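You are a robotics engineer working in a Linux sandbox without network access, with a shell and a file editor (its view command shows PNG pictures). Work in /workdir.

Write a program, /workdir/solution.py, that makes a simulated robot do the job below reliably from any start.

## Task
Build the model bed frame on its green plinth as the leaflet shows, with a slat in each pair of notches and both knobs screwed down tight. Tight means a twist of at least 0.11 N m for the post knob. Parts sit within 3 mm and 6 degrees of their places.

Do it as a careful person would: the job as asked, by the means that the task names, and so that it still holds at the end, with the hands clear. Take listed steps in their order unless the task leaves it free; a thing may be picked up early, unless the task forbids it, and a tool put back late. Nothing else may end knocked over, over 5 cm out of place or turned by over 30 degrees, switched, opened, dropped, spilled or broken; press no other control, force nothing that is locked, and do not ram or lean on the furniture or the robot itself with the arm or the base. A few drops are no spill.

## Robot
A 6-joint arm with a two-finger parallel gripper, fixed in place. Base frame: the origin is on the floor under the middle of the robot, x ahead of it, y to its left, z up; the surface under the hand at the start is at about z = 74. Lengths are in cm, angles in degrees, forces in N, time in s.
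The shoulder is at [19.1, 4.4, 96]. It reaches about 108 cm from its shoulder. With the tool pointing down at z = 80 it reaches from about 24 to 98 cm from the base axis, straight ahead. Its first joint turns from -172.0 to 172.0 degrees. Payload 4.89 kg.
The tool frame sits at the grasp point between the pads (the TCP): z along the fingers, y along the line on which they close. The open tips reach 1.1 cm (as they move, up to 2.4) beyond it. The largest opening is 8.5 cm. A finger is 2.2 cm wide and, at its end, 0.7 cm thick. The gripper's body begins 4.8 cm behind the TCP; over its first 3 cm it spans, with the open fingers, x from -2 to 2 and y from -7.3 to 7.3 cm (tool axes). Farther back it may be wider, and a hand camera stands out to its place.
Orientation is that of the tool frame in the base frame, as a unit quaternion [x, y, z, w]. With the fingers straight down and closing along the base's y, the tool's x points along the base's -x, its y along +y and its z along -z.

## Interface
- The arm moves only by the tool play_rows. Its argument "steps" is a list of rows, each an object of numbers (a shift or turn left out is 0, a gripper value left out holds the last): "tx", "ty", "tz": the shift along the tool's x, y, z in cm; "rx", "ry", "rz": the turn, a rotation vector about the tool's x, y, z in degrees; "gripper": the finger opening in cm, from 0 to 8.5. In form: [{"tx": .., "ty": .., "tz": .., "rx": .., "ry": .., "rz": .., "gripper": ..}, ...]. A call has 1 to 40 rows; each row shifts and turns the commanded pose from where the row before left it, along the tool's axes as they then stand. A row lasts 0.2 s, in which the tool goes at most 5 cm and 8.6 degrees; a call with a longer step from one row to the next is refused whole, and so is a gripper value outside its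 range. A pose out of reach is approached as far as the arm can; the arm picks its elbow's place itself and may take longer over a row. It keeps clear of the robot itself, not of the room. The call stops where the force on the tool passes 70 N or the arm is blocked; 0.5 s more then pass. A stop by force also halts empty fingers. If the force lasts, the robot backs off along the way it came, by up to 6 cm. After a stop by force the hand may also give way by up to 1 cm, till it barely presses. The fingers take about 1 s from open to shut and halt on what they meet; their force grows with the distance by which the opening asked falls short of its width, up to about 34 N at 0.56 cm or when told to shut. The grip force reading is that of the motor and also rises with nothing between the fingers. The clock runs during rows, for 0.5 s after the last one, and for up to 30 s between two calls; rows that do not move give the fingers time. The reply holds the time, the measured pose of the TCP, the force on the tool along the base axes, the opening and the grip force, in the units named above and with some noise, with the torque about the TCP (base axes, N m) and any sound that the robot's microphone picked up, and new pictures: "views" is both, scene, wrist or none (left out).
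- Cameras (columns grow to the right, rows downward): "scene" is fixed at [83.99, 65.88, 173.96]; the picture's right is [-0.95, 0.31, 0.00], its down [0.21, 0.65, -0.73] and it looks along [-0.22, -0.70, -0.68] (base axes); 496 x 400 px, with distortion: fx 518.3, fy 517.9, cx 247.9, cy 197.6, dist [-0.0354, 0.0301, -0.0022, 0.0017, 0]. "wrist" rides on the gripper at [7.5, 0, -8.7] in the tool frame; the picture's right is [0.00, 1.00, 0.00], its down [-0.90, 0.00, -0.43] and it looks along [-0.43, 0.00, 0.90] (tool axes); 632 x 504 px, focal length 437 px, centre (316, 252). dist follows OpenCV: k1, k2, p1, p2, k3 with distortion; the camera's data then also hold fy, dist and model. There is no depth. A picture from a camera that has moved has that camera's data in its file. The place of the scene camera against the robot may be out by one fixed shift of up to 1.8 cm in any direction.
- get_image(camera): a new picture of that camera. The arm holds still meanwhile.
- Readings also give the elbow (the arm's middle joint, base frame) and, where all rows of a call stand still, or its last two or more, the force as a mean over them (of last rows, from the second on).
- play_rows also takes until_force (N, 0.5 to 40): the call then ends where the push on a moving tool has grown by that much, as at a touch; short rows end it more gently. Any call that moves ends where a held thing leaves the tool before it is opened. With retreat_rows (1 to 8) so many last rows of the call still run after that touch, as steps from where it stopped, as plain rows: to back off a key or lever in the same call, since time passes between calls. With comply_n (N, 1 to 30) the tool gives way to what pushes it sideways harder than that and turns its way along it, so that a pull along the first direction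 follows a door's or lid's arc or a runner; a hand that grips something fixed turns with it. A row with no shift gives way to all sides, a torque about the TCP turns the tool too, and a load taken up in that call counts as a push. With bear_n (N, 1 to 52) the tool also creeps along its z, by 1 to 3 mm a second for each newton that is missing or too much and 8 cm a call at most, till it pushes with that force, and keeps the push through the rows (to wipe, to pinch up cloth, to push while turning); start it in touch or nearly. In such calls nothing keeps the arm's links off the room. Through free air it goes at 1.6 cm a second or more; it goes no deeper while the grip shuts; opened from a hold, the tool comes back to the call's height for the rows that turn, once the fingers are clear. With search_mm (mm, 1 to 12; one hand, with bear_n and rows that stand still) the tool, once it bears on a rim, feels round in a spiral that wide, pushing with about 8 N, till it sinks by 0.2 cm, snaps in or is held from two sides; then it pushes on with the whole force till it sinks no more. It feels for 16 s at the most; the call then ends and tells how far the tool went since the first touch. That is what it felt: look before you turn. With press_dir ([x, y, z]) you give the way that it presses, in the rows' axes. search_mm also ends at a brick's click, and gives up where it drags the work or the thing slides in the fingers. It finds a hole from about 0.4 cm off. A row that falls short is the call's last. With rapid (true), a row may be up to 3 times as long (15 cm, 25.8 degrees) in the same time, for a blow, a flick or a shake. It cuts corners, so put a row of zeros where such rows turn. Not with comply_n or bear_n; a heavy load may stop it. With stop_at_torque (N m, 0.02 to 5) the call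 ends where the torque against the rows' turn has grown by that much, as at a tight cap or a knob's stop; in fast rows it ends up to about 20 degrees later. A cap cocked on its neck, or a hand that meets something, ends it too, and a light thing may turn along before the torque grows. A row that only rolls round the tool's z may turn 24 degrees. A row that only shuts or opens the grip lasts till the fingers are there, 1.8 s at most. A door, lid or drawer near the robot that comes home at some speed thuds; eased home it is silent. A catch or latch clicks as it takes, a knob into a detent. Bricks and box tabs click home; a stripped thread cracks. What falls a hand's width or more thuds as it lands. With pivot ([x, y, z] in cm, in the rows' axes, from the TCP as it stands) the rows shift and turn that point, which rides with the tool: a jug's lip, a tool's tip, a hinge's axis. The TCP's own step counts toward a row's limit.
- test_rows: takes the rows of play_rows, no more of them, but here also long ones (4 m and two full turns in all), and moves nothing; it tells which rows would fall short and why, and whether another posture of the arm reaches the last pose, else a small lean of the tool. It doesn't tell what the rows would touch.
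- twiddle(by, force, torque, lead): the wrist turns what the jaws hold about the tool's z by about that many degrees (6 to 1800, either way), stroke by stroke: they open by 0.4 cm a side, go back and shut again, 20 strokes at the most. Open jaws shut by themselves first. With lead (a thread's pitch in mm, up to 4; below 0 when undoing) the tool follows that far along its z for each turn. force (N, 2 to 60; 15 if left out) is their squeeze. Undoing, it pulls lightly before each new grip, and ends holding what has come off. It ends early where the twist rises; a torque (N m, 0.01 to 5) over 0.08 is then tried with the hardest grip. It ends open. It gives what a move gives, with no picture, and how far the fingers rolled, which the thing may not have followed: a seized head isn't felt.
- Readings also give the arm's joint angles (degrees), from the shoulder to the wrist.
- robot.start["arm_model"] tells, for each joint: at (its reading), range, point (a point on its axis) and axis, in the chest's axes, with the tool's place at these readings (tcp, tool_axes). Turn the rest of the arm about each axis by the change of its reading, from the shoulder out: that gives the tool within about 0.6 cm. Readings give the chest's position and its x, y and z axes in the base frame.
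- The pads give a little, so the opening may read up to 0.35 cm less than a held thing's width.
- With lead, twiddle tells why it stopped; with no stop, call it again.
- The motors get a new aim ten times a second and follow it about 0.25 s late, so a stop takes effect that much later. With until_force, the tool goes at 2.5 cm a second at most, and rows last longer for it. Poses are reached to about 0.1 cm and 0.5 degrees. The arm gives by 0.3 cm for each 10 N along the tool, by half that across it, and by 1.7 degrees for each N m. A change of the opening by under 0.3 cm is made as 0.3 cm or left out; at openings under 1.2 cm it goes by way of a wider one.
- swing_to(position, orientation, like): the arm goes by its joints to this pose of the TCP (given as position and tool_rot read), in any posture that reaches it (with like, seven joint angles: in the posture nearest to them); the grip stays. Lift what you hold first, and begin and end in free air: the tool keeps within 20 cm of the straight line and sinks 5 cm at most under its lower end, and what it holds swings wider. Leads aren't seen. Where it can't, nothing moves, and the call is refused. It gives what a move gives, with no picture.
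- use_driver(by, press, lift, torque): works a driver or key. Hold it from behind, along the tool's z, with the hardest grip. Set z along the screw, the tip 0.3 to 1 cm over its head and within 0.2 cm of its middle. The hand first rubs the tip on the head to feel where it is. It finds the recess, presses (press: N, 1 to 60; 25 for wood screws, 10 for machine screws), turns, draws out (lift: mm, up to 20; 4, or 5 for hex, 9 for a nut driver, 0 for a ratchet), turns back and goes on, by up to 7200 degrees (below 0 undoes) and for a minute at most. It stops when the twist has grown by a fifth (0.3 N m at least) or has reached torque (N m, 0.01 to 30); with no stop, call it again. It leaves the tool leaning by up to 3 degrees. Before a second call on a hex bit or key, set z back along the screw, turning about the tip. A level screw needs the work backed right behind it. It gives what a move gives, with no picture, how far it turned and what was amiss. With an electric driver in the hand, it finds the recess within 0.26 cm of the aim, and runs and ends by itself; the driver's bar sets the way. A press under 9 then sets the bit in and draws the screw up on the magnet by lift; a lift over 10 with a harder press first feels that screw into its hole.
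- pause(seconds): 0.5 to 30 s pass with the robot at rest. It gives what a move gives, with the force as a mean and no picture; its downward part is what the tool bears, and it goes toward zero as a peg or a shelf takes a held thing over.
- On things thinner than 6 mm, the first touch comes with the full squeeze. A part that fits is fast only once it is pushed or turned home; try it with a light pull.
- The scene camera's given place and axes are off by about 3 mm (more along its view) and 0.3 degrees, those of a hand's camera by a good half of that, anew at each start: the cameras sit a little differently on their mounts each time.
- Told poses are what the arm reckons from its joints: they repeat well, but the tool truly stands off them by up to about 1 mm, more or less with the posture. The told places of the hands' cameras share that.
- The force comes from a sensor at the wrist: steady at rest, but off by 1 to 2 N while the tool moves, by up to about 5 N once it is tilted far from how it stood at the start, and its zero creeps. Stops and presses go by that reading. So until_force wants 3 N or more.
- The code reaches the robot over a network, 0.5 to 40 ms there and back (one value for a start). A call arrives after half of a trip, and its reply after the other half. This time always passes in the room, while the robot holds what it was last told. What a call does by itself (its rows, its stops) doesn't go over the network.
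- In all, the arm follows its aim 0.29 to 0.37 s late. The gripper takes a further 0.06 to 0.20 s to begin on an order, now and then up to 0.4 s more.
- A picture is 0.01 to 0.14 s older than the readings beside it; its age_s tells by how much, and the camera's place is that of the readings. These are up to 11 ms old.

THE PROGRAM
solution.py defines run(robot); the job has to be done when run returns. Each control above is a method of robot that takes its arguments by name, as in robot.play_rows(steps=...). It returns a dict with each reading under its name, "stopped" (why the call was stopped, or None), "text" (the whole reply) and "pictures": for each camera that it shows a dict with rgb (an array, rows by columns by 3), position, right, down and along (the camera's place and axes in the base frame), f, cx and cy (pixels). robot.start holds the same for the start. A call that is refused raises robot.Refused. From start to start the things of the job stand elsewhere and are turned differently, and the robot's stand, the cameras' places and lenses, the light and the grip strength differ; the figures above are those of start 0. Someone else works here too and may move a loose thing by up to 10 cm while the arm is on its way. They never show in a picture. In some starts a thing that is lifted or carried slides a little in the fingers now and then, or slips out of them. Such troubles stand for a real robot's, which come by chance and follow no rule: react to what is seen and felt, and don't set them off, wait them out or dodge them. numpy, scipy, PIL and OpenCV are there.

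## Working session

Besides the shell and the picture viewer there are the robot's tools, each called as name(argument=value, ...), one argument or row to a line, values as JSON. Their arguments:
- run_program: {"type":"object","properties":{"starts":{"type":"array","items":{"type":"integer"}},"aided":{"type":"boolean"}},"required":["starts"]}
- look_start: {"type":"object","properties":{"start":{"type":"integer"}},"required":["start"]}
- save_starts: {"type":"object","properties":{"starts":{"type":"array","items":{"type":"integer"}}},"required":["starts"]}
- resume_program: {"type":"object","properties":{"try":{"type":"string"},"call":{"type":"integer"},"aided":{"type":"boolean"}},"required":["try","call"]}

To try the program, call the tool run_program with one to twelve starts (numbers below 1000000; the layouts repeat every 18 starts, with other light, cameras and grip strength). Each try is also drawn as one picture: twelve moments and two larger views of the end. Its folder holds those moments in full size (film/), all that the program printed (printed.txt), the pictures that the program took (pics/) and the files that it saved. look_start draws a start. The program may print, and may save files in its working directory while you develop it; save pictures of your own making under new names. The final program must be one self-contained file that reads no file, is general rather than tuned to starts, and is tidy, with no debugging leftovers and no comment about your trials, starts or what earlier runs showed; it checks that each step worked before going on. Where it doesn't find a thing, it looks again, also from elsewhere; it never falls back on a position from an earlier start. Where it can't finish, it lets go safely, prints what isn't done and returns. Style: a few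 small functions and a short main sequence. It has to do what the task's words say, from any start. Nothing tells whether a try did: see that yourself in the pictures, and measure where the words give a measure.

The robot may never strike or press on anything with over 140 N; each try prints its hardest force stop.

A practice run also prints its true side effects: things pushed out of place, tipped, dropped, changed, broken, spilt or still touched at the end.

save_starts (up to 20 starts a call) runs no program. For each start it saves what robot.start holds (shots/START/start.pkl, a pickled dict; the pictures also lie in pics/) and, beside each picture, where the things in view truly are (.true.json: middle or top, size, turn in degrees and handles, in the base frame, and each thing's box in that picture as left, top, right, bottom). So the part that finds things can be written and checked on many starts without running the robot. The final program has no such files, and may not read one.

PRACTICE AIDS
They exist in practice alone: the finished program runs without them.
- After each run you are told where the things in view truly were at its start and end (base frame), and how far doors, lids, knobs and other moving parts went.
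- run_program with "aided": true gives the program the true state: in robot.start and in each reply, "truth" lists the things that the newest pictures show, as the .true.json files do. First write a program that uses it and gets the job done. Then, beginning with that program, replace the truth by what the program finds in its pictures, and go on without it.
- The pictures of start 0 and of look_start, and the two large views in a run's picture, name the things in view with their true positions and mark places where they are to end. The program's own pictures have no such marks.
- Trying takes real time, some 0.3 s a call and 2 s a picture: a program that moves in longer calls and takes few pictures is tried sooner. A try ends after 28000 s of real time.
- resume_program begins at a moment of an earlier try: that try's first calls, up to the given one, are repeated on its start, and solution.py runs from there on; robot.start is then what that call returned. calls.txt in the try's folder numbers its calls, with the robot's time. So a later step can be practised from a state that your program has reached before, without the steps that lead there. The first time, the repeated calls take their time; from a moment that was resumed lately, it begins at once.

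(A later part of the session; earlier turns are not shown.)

View /workdir/tmp/m.png

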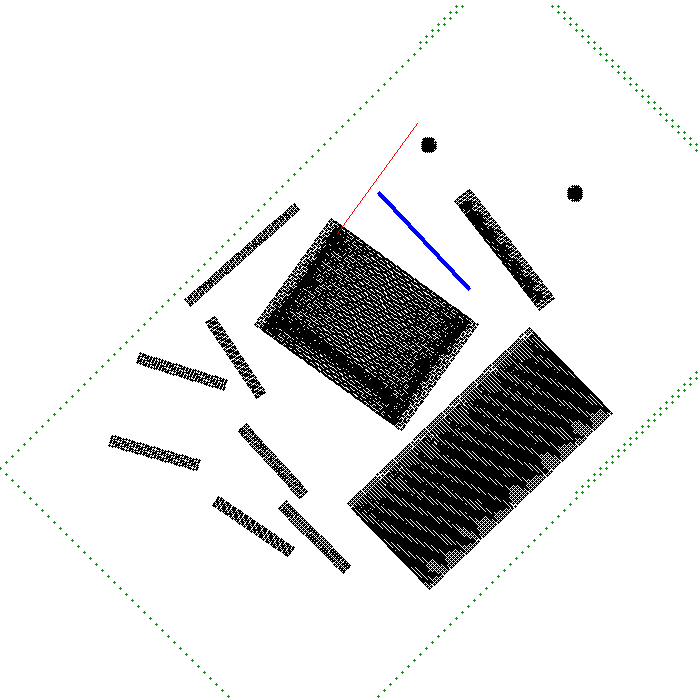

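```bash
cd /workdir; wc -l dev/*.py; cat dev/a_geom.py dev/b_shapes.py dev/c_arm.py
```

```text
   70 dev/a_geom.py
  165 dev/b_shapes.py
  108 dev/c_arm.py
  159 dev/d_edges.py
  127 dev/e_find.py
    4 dev/ed.py
  139 dev/f_plan.py
  366 dev/g_hand.py
   33 dev/h_main.py
   49 dev/rl.py
   38 dev/scen.py
   28 dev/util.py
    6 dev/y_survey.py
   66 dev/z_dev.py
 1358 total
"""Builds the model bed frame on its plinth: headboard, footboard, rails, beam, slats, knobs.

Every thing is a small model made of boxes. Colour finds it roughly in the hand camera's pictures,
its edges then fix it closely: on the table, in the fingers and on the bed. Lengths are in cm.
"""
from collections import Counter, namedtuple
from contextlib import suppress
from functools import cached_property, lru_cache, partial
from itertools import product

import cv2
import numpy as np
from numpy.linalg import inv, norm
from scipy.spatial.transform import Rotation

TABLE = 74.0
X, Y, Z = np.eye(3)
SIDES = (-1, 1)


class Trouble(Exception):
    """A step did not work."""


# ------------------------------------------------------------------ poses

def pose(shift=(0, 0, 0), turn=(0, 0, 0)):
    """A 4x4 pose from a shift and a rotation vector in degrees."""
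    T = np.eye(4)
    T[:3] = np.c_[Rotation.from_rotvec(np.array(turn, float), degrees=True).as_matrix(), shift]
    return T


def frame(origin, x, z):
    return np.vstack([np.c_[x, np.cross(z, x), z, origin], [0, 0, 0, 1]])


def turn_of(T):
    return Rotation.from_matrix(T[:3, :3]).as_rotvec(degrees=True)


def apply(T, points):
    return points @ T[:3, :3].T + T[:3, 3]


def unit(v):
    return v / norm(v, axis=-1, keepdims=True)


def heading(degrees):
    return pose(turn=degrees * Z)[:3, 0]


def bearing(v):
    return np.degrees(np.arctan2(v[1], v[0]))


def raised(T, height):
    return pose(height * Z) @ T


def levelled(T):
    return pose(T[:3, 3], bearing(T[:3, 0]) * Z)


def pointing_down(position, yaw):
    """The tool pointing down, with its camera looking toward the given heading."""
    return frame(position, -heading(yaw), -Z)


# ------------------------------------------------------------------ shapes

def box(x, y, z):
    """A box from its three ranges; a single number stands for that much to either side of zero."""
    return np.sort([r if np.ndim(r) else (-r, r) for r in (x, y, z)]).T.astype(float)


def around(middle, half):
    return middle - half, middle + half


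def gaps(boxes, points):
    """Each point's distance from the nearest box, below zero inside one."""
    beyond = np.maximum(boxes[:, 0] - points[:, None], points[:, None] - boxes[:, 1])
    return (norm(np.maximum(beyond, 0), axis=2) + np.minimum(beyond.max(2), 0)).min(1)


def hidden(boxes, eye, points):
    """Whether a box stands between each point and the eye."""
    rays = (eye - points + 1e-9)[:, None]
    a, b = (boxes[:, 0] + 0.02 - points[:, None]) / rays, (boxes[:, 1] - 0.02 - points[:, None]) / rays
    return (np.minimum(a, b).max(2).clip(0) < np.maximum(a, b).min(2).clip(max=1)).any(1)


def skin(boxes, spacing=1.2):
    """Points all over the faces of some boxes."""
    points = []
    for low, high in boxes:
        grid = np.array(list(product(*[np.linspace(a, b, int((b - a) / spacing) + 2) for a, b in zip(low, high)])))
        points.append(grid[((grid == low) | (grid == high)).any(1)])
    return np.vstack(points)


def box_edges(boxes, spacing=0.3):
    """Points on the outer edges of a body made of boxes, each with the directions along and out of its edge."""
    edges = []
    for (low, high), axis, corner in product(boxes, range(3), product((0, 1), repeat=2)):
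        count = max(1, int((high - low)[axis] / spacing))
        along, u, v = np.roll(np.eye(3), -axis, axis=0)
        points = low + (high - low) * (np.outer(np.arange(0.5, count) / count, along) + corner @ np.array([u, v]))
        quarters = np.array([i * u + j * v for i, j in product(SIDES, SIDES)])
        filled = np.array([gaps(boxes, points + 0.02 * quarter) < 0 for quarter in quarters]).T
        edges += [(point, along, -unit(flags @ quarters)) for point, flags in zip(points, filled) if sum(flags) == 1]
    return edges


def ring(radius, height, facing):
    return [(radius * heading(a) + height * Z, heading(a + 90), unit(heading(a) + facing * Z))
            for a in range(0, 360, 12)]


def board(height, *panels):
    """Two posts with panels between them, and three brackets on the +y side."""
    boxes = [*panels, box(7, 0.4, (2.2, 6.2)), box(0.66, (0.4, 2), (2.3, 2.6))]
    for side in SIDES:
        boxes += [box(around(8 * side, 1), 1, (0, height)), box(around(8 * side, 0.46), (1, 2.4), (2.7, 3)),
                  box((0.66 * side, 0.91 * side), (0.4, 2), (2.3, 3.7))]
        boxes += [box(around(8 * side + 0.59 * wall, 0.13), (1, 2.4), (2.7, 4.6)) for wall in SIDES]
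    return boxes


def stripes(*limits):
    return zip(limits[::2], limits[1::2])


def sheet(z):
    """How far back the leaflet's leaning sheet is at that height."""
    return 0.577 * z - 9.9


NOTCHES = 3.4 * (np.arange(6) - 2.5)
BOXES = {name: np.array(boxes) for name, boxes in {
    "plinth": [box(15, 10.8, (0, 1))]
    + [box(x, 10.8, (1, 1.8)) for x in stripes(-15, -13.56, -11.44, 11.44, 13.56, 15)]
    + [box(around(12.5 * end, 1.06), y, (1, 1.8))
       for end in SIDES for y in stripes(-10.8, -9.06, -6.94, 6.94, 9.06, 10.8)],
    "headboard": board(12.5, box(7, 0.4, (10, 11.8)),
                       *[box(around(2.4 * k, 0.5), 0.27, (6.2, 10)) for k in range(-2, 3)],
                       *[box(around(8 * side, 0.25), 0.25, (12.5, 13.6)) for side in SIDES]),
    "footboard": board(7.2),
    "rail": [box(11.4, 0.4, (0, 3)), box(10, (0.4, 1.3), (0, 1.2))]
    + [box(x, (0.4, 1.3), (1.2, 1.8)) for x in stripes(-10, *np.ravel([around(n, 0.86) for n in NOTCHES]), 10)],
    "beam": [box(12, 0.6, (0, 1.6))],
    "slat": [box(7.5, 0.8, (0, 0.9))],
    "knob": [box(0.7, 0.7, (0, 1.25)), box(1.1, 0.5, (1.25, 2.3)), box(0.5, 1.1, (1.25, 2.3)),
             box(0.86, 0.86, (1.25, 2.3)), box(0.35, 0.35, (2.3, 2.9))],
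    "leaflet": [box(21, (sheet(z), 9.7), (z, z + 2.05)) for z in np.arange(13) * 2.05],
}.items()}
EDGES = {name: np.array(box_edges(boxes)) for name, boxes in BOXES.items()}
# Shiny parts show other lines: the beam the ends of its flat top, a knob its rings.
EDGES["beam"] = np.array([edge for edge in EDGES["beam"] if edge[1] @ X and edge[2] @ Z > 0]
                         + [((11.91 * end, y, 1.6), Y, 0 * Z) for end in SIDES for y in np.linspace(-0.5, 0.5, 11)])
EDGES["knob"] = np.vstack([ring(1.05, 0, -1), ring(1.06, 0.3, 1), ring(1.24, 1.14, -1), ring(1.2, 2.35, 1),
                           ring(0.5, 2.92, 1)])
CORNERS = {name: EDGES[name][:, 0] if name == "knob" else skin(boxes, 50) for name, boxes in BOXES.items()}
# The turns about its x at which a part that has fallen over comes to rest, on the table or on another part.
ROLLS = {"headboard": (90, -100, 80, -80), "footboard": (90, -90), "rail": (90, -90, -127), "beam": (90,),
         "slat": (90,), "knob": (90, 140)}


@lru_cache
def resting(name, roll):
    """The pose of a part that lies at the origin, turned about its x by that much."""
    if not roll:
        return np.eye(4)
    _, y, z = apply(pose(turn=roll * X), CORNERS[name]).T
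    return pose((0, -(y.min() + y.max()) / 2, -z.min()), roll * X)


def hand_boxes(opening):
    """The gripper, its linkage and its camera, in the tool frame."""
    half, tip = opening / 2, 2.4 - 1.3 * (opening / 8.5) ** 3
    boxes = [box(2, 3.8, (-9, -4.8)), box(3.8, 3.8, (-20, -9)),
             box((5.5, 10.3), 2.5, (-12.5, -7.8)), box((-5.4, -3), 2.2, (-13, -7.7))]
    for side in SIDES:
        boxes += [box(1.1, (side * half, side * (half + thick)), (tip - back, tip - front))
                  for thick, front, back in ((0.7, 0, 1), (1.05, 1, 2), (1.4, 2, 3.8))]
        boxes += [box(2, (side * half, side * min(half + 2.9 + 0.47 * k, 6 + 0.31 * half)), around(tip - 4.3 - k, 0.5))
                  for k in range(7)]
    return np.array(boxes)


@lru_cache
def hand_skin(opening):
    """Points all over the hand, with a margin everywhere but at the pads."""
    boxes = hand_boxes(opening)
    boxes[boxes[:, 1, 2] < -1] += [[-0.25], [0.25]]
    points = skin(boxes)
    return points[gaps(boxes, points) > -0.01]


class Thing:
    def __init__(self, name, where):
        self.name, self.pose, self.boxes, self.place = name, where, BOXES[name], np.eye(4)
        self.hull = np.array([self.boxes[:, 0].min(0), self.boxes[:, 1].max(0)])[..., None]
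        self.doubtful = False

    @property
    def position(self):
        return self.pose[:3, 3]

    @property
    def middle(self):
        return apply(self.pose, self.hull.mean(0)[:, 0])

    @property
    def roll(self):
        return max((0, *ROLLS[self.name]), key=lambda roll: resting(self.name, roll)[2, :3] @ self.pose[2, :3])


def set_poses(things, poses):
    for thing, where in zip(things, poses):
        thing.pose = where


def clearance(points, things, least):
    """How near the points come to the things, if that is less than the given distance."""
    for thing in things:
        local = thing.pose[:3, :3].T @ points.T - (thing.position @ thing.pose[:3, :3])[:, None]
        near = local.T[((local > thing.hull[0] - least) & (local < thing.hull[1] + least)).all(0)]
        if len(near) and least > -0.3:
            least = min(least, gaps(thing.boxes, near).min())
    return least


# ------------------------------------------------------------------ the arm

BASE, SIDE_STEP, HAND, WRIST, HOUSING, ARM, REACH = np.array([6.0, 0, 96]), 13.4, 24.2, 10.0, 6.0, 81.7, 109
MOUNT = frame([7.5, 0, -8.76], Y, unit(np.array([-0.4313, 0, 0.9022])))


def wrist(position, z):
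    """The middles of the wrist's three housings, and the tool's x when the last joint reads zero."""
    last = position - HAND * z
    swing = bearing(last - BASE) - np.degrees(np.arcsin(SIDE_STEP / norm((last - BASE)[:2])))
    left = heading(swing + 90)
    back = unit(np.cross(left, z))
    return np.array([last, last + WRIST * back, last + WRIST * back - SIDE_STEP * left]), back


def roll_of(T):
    back = wrist(T[:3, 3], T[:3, 2])[1]
    return np.degrees(np.arctan2(-back @ T[:3, 1], back @ T[:3, 0]))


def stretch(T):
    return norm(wrist(T[:3, 3], T[:3, 2])[0][2] - BASE)


def reachable(T):
    return 28 < stretch(T) < ARM - 0.25 and abs(roll_of(T)) < 172


def drawn_in(T):
    """The pose, shifted toward the robot as far as it takes to be within reach."""
    while stretch(T) > ARM - 0.5:
        T = pose(-0.3 * heading(bearing(T[:3, 3] - BASE))) @ T
    return T


def room_for(T, opening, things):
    """The gap, up to 2.5 cm, that the hand, the wrist and the forearm leave to the things."""
    housings = wrist(T[:3, 3], T[:3, 2])[0]
    spine = np.vstack([np.linspace(a, b, 6) for a, b in zip(housings, [*housings[1:], (housings[2] + BASE) / 2])])
    return clearance(apply(T, hand_skin(opening)), things, clearance(spine, things, HOUSING + 2.5) - HOUSING)


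def over_table(T, opening):
    """How high the hand and the wrist keep over the table."""
    housings = wrist(T[:3, 3], T[:3, 2])[0]
    return min(apply(T, hand_skin(opening))[:, 2].min(), housings[:, 2].min() - HOUSING) - TABLE


def overhang(T, points, walls):
    """How far the wrist, or some points that ride with the tool, go beyond each of the walls."""
    housings = wrist(T[:3, 3], T[:3, 2])[0]
    return np.vstack([beyond(walls, housings) + HOUSING, beyond(walls, apply(T, points))]).max(0).clip(0)


def between(A, B, step=4.0):
    """Poses along the straight way from A to B, the last joint keeping within its range."""
    a, b = roll_of(A), np.clip(roll_of(B), -173, 173)
    lean = np.degrees(np.arccos(np.clip(A[:3, 2] @ B[:3, 2], -1, 1)))
    shift = norm(B[:3, 3] - A[:3, 3])
    count = int(max(shift / step, (abs(b - a) + lean + shift) / 6)) + 1
    way = []
    for share in np.arange(1, count + 1) / count:
        mixed = A + share * (B - A)
        position, z = mixed[:3, 3], unit(mixed[:3, 2])
        way.append(frame(position, wrist(position, z)[1], z) @ pose(turn=(a + share * (b - a)) * Z))
    return way


def through(poses, step):
    return [T for A, B in zip(poses, poses[1:]) for T in between(A, B, step)]


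class Arm:
    def __init__(self, robot):
        self.robot, self.mount = robot, MOUNT
        self.read(robot.start)

    def read(self, reply):
        self.reply, self.width = reply, reply["grip_width"]
        self.tool = pose(reply["position"], Rotation.from_quat(reply["tool_rot"]).as_rotvec(degrees=True))
        return reply["stopped"]

    def follow(self, way, **options):
        """Plays one row for each pose; returns why the arm was stopped, if it was."""
        steps = [inv(A) @ B for A, B in zip([self.tool] + way, way)]
        rows = [dict(zip(("tx", "ty", "tz", "rx", "ry", "rz"), map(float, [*T[:3, 3], *turn_of(T)]))) for T in steps]
        for first in range(0, len(rows), 40):
            if self.read(self.robot.play_rows(steps=rows[first:first + 40], **options)):
                return self.reply["stopped"]
        return None

    def settle(self, goal):
        """The arm's aim moves in steps of 0.1 cm and half a degree: takes the nearest one."""
        for _ in range(2):
            shift = np.round((goal - self.tool)[:3, 3] / 0.1) * 0.1
            turn = np.round(turn_of(goal @ inv(self.tool)) / 0.5) * 0.5
            if shift[:2].any() or turn.any():
                aim = pose(turn=turn) @ self.tool
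                aim[:3, 3] = self.tool[:3, 3] + shift
                self.follow([aim])

    def grip(self, opening):
        self.read(self.robot.play_rows(steps=[{"gripper": float(opening)}]))

    def look(self):
        return View(self.robot.get_image(camera="wrist")["pictures"]["wrist"], self)
```

```bash
cd /workdir; cat dev/d_edges.py dev/e_find.py
```

```text
# ------------------------------------------------------------------ fixing things by their edges

ROUNDING = 0.09
# How far a thing may be from where it is thought to be: along and about its x, y and z.
SPOTTED, ROUGHLY, ASKEW = (2.2, 1, 0, 0, 0, 4), (0.8, 0.8, 0, 0, 0, 4), (0.8, 0.8, 1, 8, 8, 4)
AS_GRIPPED, SLID = (0.3, 0.1, 0, 0, 0, 0.5), (1.5, 0.15, 1.5, 0, 8, 1)
AT_REST, NUDGED = (0.15, 0.15, 0.15, 0.2, 0.2, 0.5), (0.5, 0.5, 0.15, 0.2, 0.2, 1.5)
SEATED, TOPPLED, PROPPED = (0.12, 0.12, 0, 0, 0, 0.5), (1.4, 1.4, 0, 0, 0, 8), (2, 1.4, 1.2, 10, 5, 8)
Edges = namedtuple("Edges", "points slopes weights contrast")


class View:
    """A picture of the hand camera, with the hand's pose as it was taken."""

    def __init__(self, picture, arm):
        self.arm, self.hand = arm, hand_boxes(arm.width)[4:] + [[-0.15], [0.15]]
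        self.rgb = cv2.GaussianBlur(picture["rgb"].astype(np.float32), (0, 0), 0.7)
        self.f, self.centre = picture["f"], np.array([picture["cx"], picture["cy"]]) - 0.5
        self.tool = frame(picture["position"], picture["right"], picture["along"]) @ inv(MOUNT)
        self.tool[:3, 3] = arm.tool[:3, 3]

    @property
    def camera(self):
        return self.tool @ self.arm.mount

    @cached_property
    def shades(self):
        return shades_of(self)

    def project(self, points):
        seen = apply(inv(self.camera), points)
        return self.centre + self.f * seen[..., :2] / seen[..., 2:].clip(0.5)

    def sees(self, points, things):
        """Whether each point lies in the picture, hidden by neither a thing nor the fingers."""
        pixels, eye = self.project(points), self.camera[:3, 3]
        clear = ((pixels > 4) & (pixels < np.array(self.rgb.shape[1::-1]) - 5)).all(1)
        for boxes, where in [(self.hand, self.tool)] + [(thing.boxes, thing.pose) for thing in things]:
            clear[clear] = ~hidden(boxes, apply(inv(where), eye), apply(inv(where), points[clear]))
        return clear

    def contrast(self, pixels, tangents, reach):
        """The change of colour along a line across each edge point, in steps of half a pixel."""
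        lines = pixels[:, None] + np.arange(-reach - 0.5, reach + 0.6, 0.5)[:, None] * across(tangents)[:, None]
        colours = np.zeros(lines.shape[:2] + (3,))
        for offset in (-1.5, 0, 1.5) if len(pixels) else ():
            spots = (lines + offset * tangents[:, None]).astype(np.float32)
            colours += cv2.remap(self.rgb, spots, None, cv2.INTER_CUBIC, borderMode=cv2.BORDER_REPLICATE) / 3
        return norm(colours[:, 2:] - colours[:, :-2], axis=2)

    def edges(self, group, things, reach):
        """The group's visible edge points, with their shift across the edge in pixels for each cm they move.
        A rounded edge shows where the line of sight grazes it; edges within the outline count for less."""
        edges = np.vstack([EDGES[thing.name] @ thing.pose[:3, :3].T + np.outer(X, thing.position) for thing in group])
        points, along, out = edges[self.sees(edges[:, 0], things)].transpose(1, 0, 2)
        side = unit(np.cross(along, points - self.camera[:3, 3]))
        grazing = (side * out).sum(1)[:, None]
        outline = abs(grazing) > 0.707
        points = points + ROUNDING * (np.where(outline, np.sign(grazing) * side, out) - 1.414 * out)
        pixels = self.project(points)
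        tangents, *slopes = (100 * (self.project(points + 0.01 * way) - pixels) + 1e-9 for way in (along, X, Y, Z))
        weights = np.where(outline, 1, (0.6 - abs(grazing)).clip(0))[:, 0] * norm(tangents, axis=1).clip(0, 20) / 20
        slopes = (np.array(slopes) * across(unit(tangents))).sum(2).T
        return Edges(points, slopes, weights, self.contrast(pixels, unit(tangents), reach))


def across(tangents):
    return tangents[:, ::-1] * (1, -1)


def joined(found):
    return Edges(*map(np.concatenate, zip(*found)))


def levers(where, edges):
    """Pixel shifts of edge points for each cm and degree that they move in the given frame."""
    slopes = edges.slopes @ where[:3, :3]
    return np.hstack([slopes, np.radians(np.cross(apply(inv(where), edges.points), slopes))])


def nearest_edges(contrast):
    """How many pixels off its line's middle each point's edge lies, and how distinct it is."""
    offsets = (np.arange(contrast.shape[1]) - contrast.shape[1] // 2)[1:-1] / 2
    before, here, after = contrast[:, :-2], contrast[:, 1:-1], contrast[:, 2:]
    peaks = here * (here > before) * (here >= after)
    best = np.arange(len(here)), (peaks * np.exp(-(offsets / offsets[-1]) ** 2)).argmax(1)
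    fine = 0.25 * (before - after)[best] / (before - 2 * here + after)[best].clip(max=-1e-6)
    return offsets[best[1]] + fine.clip(-0.25, 0.25), np.interp(peaks[best], (3, 15), (0, 1))


def solve(J, edges, spread, moved, tolerance):
    """The small move that best lays the points on their nearest edges, held back by its expected spread;
    and the share of the points that it lays there."""
    offsets, distinct = nearest_edges(edges.contrast)
    step, stiffness = np.zeros(J.shape[1]), 4 / np.square(spread)
    for _ in range(8):
        weights = edges.weights * distinct / (1 + ((J @ step - offsets) / tolerance) ** 2)
        step = np.linalg.solve(J.T @ (J * weights[:, None]) + np.diag(stiffness),
                               J.T @ (weights * offsets) - stiffness * moved)
    return step, np.average((abs(J @ step - offsets) < 1.2) * (distinct > 0.1), weights=edges.weights)


def search(J, edges, spread, moved):
    """The move within the spread that lays most edge points on edges of the picture."""
    some, dice = np.arange(len(J))[::len(J) // 600 + 1], np.random.default_rng(0)
    strength = edges.weights[:, None] * edges.contrast / (edges.contrast + 10)
    best, last = np.zeros(6), strength.shape[1] - 1
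    for share in (1, 0.3, 1, 0.1, 1, 0.3, 0.1):
        tries = best + share * spread * dice.uniform(-1, 1, (1000, 6)) * (dice.random((1000, 6)) < 0.5)
        tries = np.vstack([best, tries.clip(-spread - moved, spread - moved)])
        columns = np.rint(2 * tries @ J[some].T + last / 2).astype(int).clip(0, last)
        best = tries[(strength[some, columns].sum(1) - norm((moved + tries) / spread, axis=1)).argmax()]
    return best


def fit(group, views, things, spread):
    """Moves the group as one body, in its first member's levelled frame, till its edges match the views.
    Returns the share of its visible edges that lie on edges of the pictures."""
    spread, moved, share = np.maximum(spread, 1e-4), np.zeros(6), 0
    for reach in ([60, 30] if spread[:3].max() > 0.15 else []) + [4, 3, 2]:
        edges, anchor = joined(view.edges(group, things, reach) for view in views), levelled(group[0].pose)
        if edges.weights.sum() < 5:
            return 0
        if reach > 4:
            step = search(levers(anchor, edges), edges, spread, moved)
        else:
            step, share = solve(levers(anchor, edges), edges, spread, moved, reach / 4)
        moved += step
        set_poses(group, [anchor @ pose(step[:3], step[3:]) @ inv(anchor) @ thing.pose for thing in group])
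    return share


def fit_either(group, views, things, near, far, doubt=0.1):
    """Fits the group near its pose, or farther off where that matches better by more than the doubt."""
    before, results = [thing.pose for thing in group], []
    for spread, handicap in ((near, 0), (far, doubt)):
        share = fit(group, views, things, spread)
        results.append((share - handicap, share, [thing.pose for thing in group]))
        set_poses(group, before)
    _, share, poses = max(results, key=lambda result: result[0])
    set_poses(group, poses)
    return share


def calibrate(arm, plinth, views):
    """Finds how the camera sits on its mount from views all round the plinth."""
    arm.mount = MOUNT
    spread, moved = np.array([0.1, 0.1, 0.13, 0.015, 0.015, 0.015, 1, 1, 1e-4, 1e-4, 1e-4, 1]), np.zeros(12)
    for reach in (8, 6, 4, 3, 2):
        found = [view.edges([plinth], [plinth], reach) for view in views]
        J = np.vstack([np.hstack([-levers(view.camera, edges), levers(plinth.pose, edges)])
                       for view, edges in zip(views, found)])
        step, share = solve(J, joined(found), spread, moved, reach / 3)
        moved += step
        arm.mount = arm.mount @ pose(step[:3], step[3:6])
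        plinth.pose = plinth.pose @ pose(step[6:9], step[9:])
    return share


# ------------------------------------------------------------------ finding things by their colours

# Red over green, green over blue and brightness as logarithms against the table's, and how much they vary.
SHADES = {
    "table": ((0, 0, -0.1), (0.035, 0.05, 0.3)), "green": ((-0.29, 0.02, -0.75), (0.07, 0.07, 0.3)),
    "walnut": ((0.31, 0.27, -1.1), (0.08, 0.13, 0.5)), "pine": ((0.12, 0.25, -0.25), (0.04, 0.08, 0.3)),
    "steel": ((-0.05, -0.1, 0), (0.035, 0.05, 0.3)), "brass": ((0.27, 1.1, -0.6), (0.1, 0.45, 0.4)),
    "dark": ((0.05, 0.1, -1.7), (0.1, 0.25, 0.4)), "blue": ((-0.22, -0.28, -0.3), (0.07, 0.08, 0.4)),
}
COLOURS = {"plinth": "green", "leaflet": "green walnut pine dark", "headboard": "walnut", "footboard": "walnut",
           "rail": "walnut", "beam": "steel", "slat": "pine", "knob": "brass"}
DRAWINGS = np.array([box(around(x, 3.6), 10, around(z, 2.2)) for x, z in product((-13.5, 0, 13.5), (4.3, 11.7, 19.3))])
CELL, CORNER, CELLS, MARGIN = 0.5, np.array([-10, -120, TABLE + 0.5]), 300, 56


def shades_of(view):
    """How likely each pixel is to show each shade. The table's tint is taken from the pixel's surroundings,
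    and broad brownish patches count as shadows."""
    red, green, blue = np.log(view.rgb + 4).transpose(2, 0, 1)
    tint = np.dstack([red - green, green - blue, green])
    pale = (norm(tint[..., :2] - (0.04, 0.13), axis=2) < 0.2) & (green > np.percentile(green, 90) - 0.6)
    tint -= np.median(tint[pale], 0) if pale.any() else 0
    brighter_than_floor = tint @ (0, 0.8, 1) > -0.38
    plain = np.float32(norm(tint / (0.09, 0.16, 0.8), axis=2) < 1)[..., None]
    tint -= cv2.blur(tint * plain, (71, 71)) / (cv2.blur(plain, (71, 71))[..., None] + 0.05)
    shadow = cv2.morphologyEx(cv2.blur(tint[..., 1], (5, 5)), cv2.MORPH_OPEN, np.ones((41, 41)))[..., None]
    tint -= shadow.clip(0) * (shadow < 0.9) * (0.35, 1, -0.8)
    odds = {name: (1 + (((tint - usual) / spread) ** 2).sum(2) / 6) ** -4 for name, (usual, spread) in SHADES.items()}
    total = sum(odds.values())
    odds["table"] *= brighter_than_floor
    return {name: np.float32(odd / total) for name, odd in odds.items()}


def uncovered(view, things):
    """The pixels that show neither the hand nor one of the things."""
    free = np.ones(view.rgb.shape[:2], np.float32)
    for boxes, where in [(view.hand, view.tool)] + [(thing.boxes, thing.pose) for thing in things]:
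        for low, high in boxes:
            corners = apply(where, np.array(list(product(*zip(low - 0.15, high + 0.15)))))
            cv2.fillConvexPoly(free, cv2.convexHull(np.int32(view.project(corners))), 0)
    return free


def evidence(views, colours, known, levels):
    """For each cell of a grid over the table, 1 cm a level: how much the views show the colours there."""
    total = np.zeros((len(levels), CELLS, CELLS, 2), np.float32)
    for view in views:
        free = uncovered(view, known)
        picture = np.dstack([sum(view.shades[name] for name in colours.split()) * free, free])
        lens = np.c_[view.f * X, view.f * Y, [*view.centre, 1]] @ inv(view.camera)[:3]
        for layer, level in zip(total, levels):
            grid = np.vstack([np.c_[CELL * X, CELL * Y, CORNER + level * Z], Z])
            layer += cv2.warpPerspective(picture, lens @ grid, (CELLS, CELLS), flags=cv2.WARP_INVERSE_MAP)
    return total[..., 0] / (total[..., 1] + 0.2)


def table_edges(views, known):
    """The rectangle round the table top, as rows (n, d) for which n . p + d is how far p lies beyond an edge."""
    pale = np.uint8(evidence(views, "table", known, [-0.5])[0] > 0.6)
    patches = cv2.findContours(cv2.morphologyEx(pale, cv2.MORPH_OPEN, np.ones((5, 5))), cv2.RETR_EXTERNAL,
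                               cv2.CHAIN_APPROX_SIMPLE)[0]
    patches = [patch for patch in patches if cv2.contourArea(patch) > 600]
    if not patches:
        raise Trouble("the table isn't in sight")
    corners = CORNER + CELL * cv2.approxPolyDP(cv2.convexHull(np.vstack(patches)), 2, True)[:, 0] @ [X, Y]
    longest = max(corners - np.roll(corners, 1, axis=0), key=norm)
    normals = np.array([heading(bearing(longest) + turn) for turn in (0, 90, 180, 270)])
    return np.c_[normals, -(corners @ normals.T).max(0)]


def beyond(edges, points):
    return points @ edges[:, :3].T + edges[:, 3]


@lru_cache
def template(name, roll):
    """Points within a thing, which count for it if they show its colours, and points round it, which count against."""
    boxes, rest = {"leaflet": DRAWINGS, "rail": BOXES["rail"][:1]}.get(name, BOXES[name]), resting(name, roll)
    corners = apply(rest, skin(boxes, 50))
    low, high = corners.min(0) - (1.3, 1.3, 0), corners.max(0) + (1.3, 1.3, 0)
    points = np.random.default_rng(0).uniform(low, high, (20000, 3))
    points[:, 2] = np.floor(points[:, 2].clip(0)) + 0.5
    if name == "leaflet":
        points[:, 1] = sheet(points[:, 2])
    gap = gaps(boxes, apply(inv(rest), points))
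    inner, outer = points[gap < -0.05][:120], points[(gap > 0.6) & (gap < 1.3)][:120]
    return np.vstack([inner, outer]), np.r_[np.full(len(inner), 1 / len(inner)), np.full(len(outer), -1 / len(outer))]


def candidates(name, views, known, height=0, roll=0):
    """The few poses at that height and roll where the colours fit the thing best, with their scores.
    What lies higher than the table lies on the first known thing, the plinth, which doesn't hide it."""
    points, weights = template(name, roll)
    levels, level_of = np.unique(points[:, 2] - 0.5 + height, return_inverse=True)
    grid = CORNER + CELL * np.indices((CELLS, CELLS)).T @ [X, Y]
    volume = evidence(views, COLOURS[name], known[bool(height):], levels)
    volume = np.pad(volume * (beyond(table_edges(views, []), grid) < -1).all(2), [(0, 0)] + 2 * [(MARGIN, MARGIN)])
    yaws = np.arange(0, {"knob": 1, "plinth": 180, "beam": 180, "slat": 180}.get(name, 360), 4)
    scores = np.zeros((len(yaws), CELLS, CELLS), np.float32)
    for score, yaw in zip(scores, yaws):
        cells = np.rint(apply(pose(turn=yaw * Z), points) / CELL).astype(int) + MARGIN
        for (i, j, _), level, weight in zip(cells, level_of, np.float32(weights)):
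            score += weight * volume[level, j:j + CELLS, i:i + CELLS]
    if name in KINDS:
        centre, radius = (known[0].position, 19) if height else (BASE, REACH)
        scores *= norm((grid - centre)[..., :2], axis=2) < radius
    for _ in range(4):
        k, j, i = np.unravel_index(scores.argmax(), scores.shape)
        yield scores[k, j, i], pose(grid[j, i] + (height - 0.5) * Z, yaws[k] * Z) @ resting(name, roll)
        scores[np.cos(np.radians(yaws - yaws[k])) > 0.9, max(j - 4, 0):j + 5, max(i - 4, 0):i + 5] = 0


def find(name, views, known):
    """The thing of that name which the views show best besides the known ones, or None.
    A part may stand on the table, have fallen over there or have been left on the bed."""
    best, merit, sure = None, 0, False
    others = [(0, roll) for roll in ROLLS[name]] + [(1.8, 0), (6.2, 0)] if name in KINDS else []
    for height, roll in [(0, 0)] + others:
        for score, where in candidates(name, views, known, height, roll) if not sure else ():
            thing, spread = Thing(name, where), PROPPED if height or roll else SPOTTED
            if score > max(0.15, merit - 1):
                share = 1 if name == "leaflet" else fit([thing], views, known + [thing], spread)
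                if share > 0.45 and score + share > max(merit, 1):
                    best, merit, sure = thing, score + share, share > 0.78 and score + share > 1.23
    return best
```

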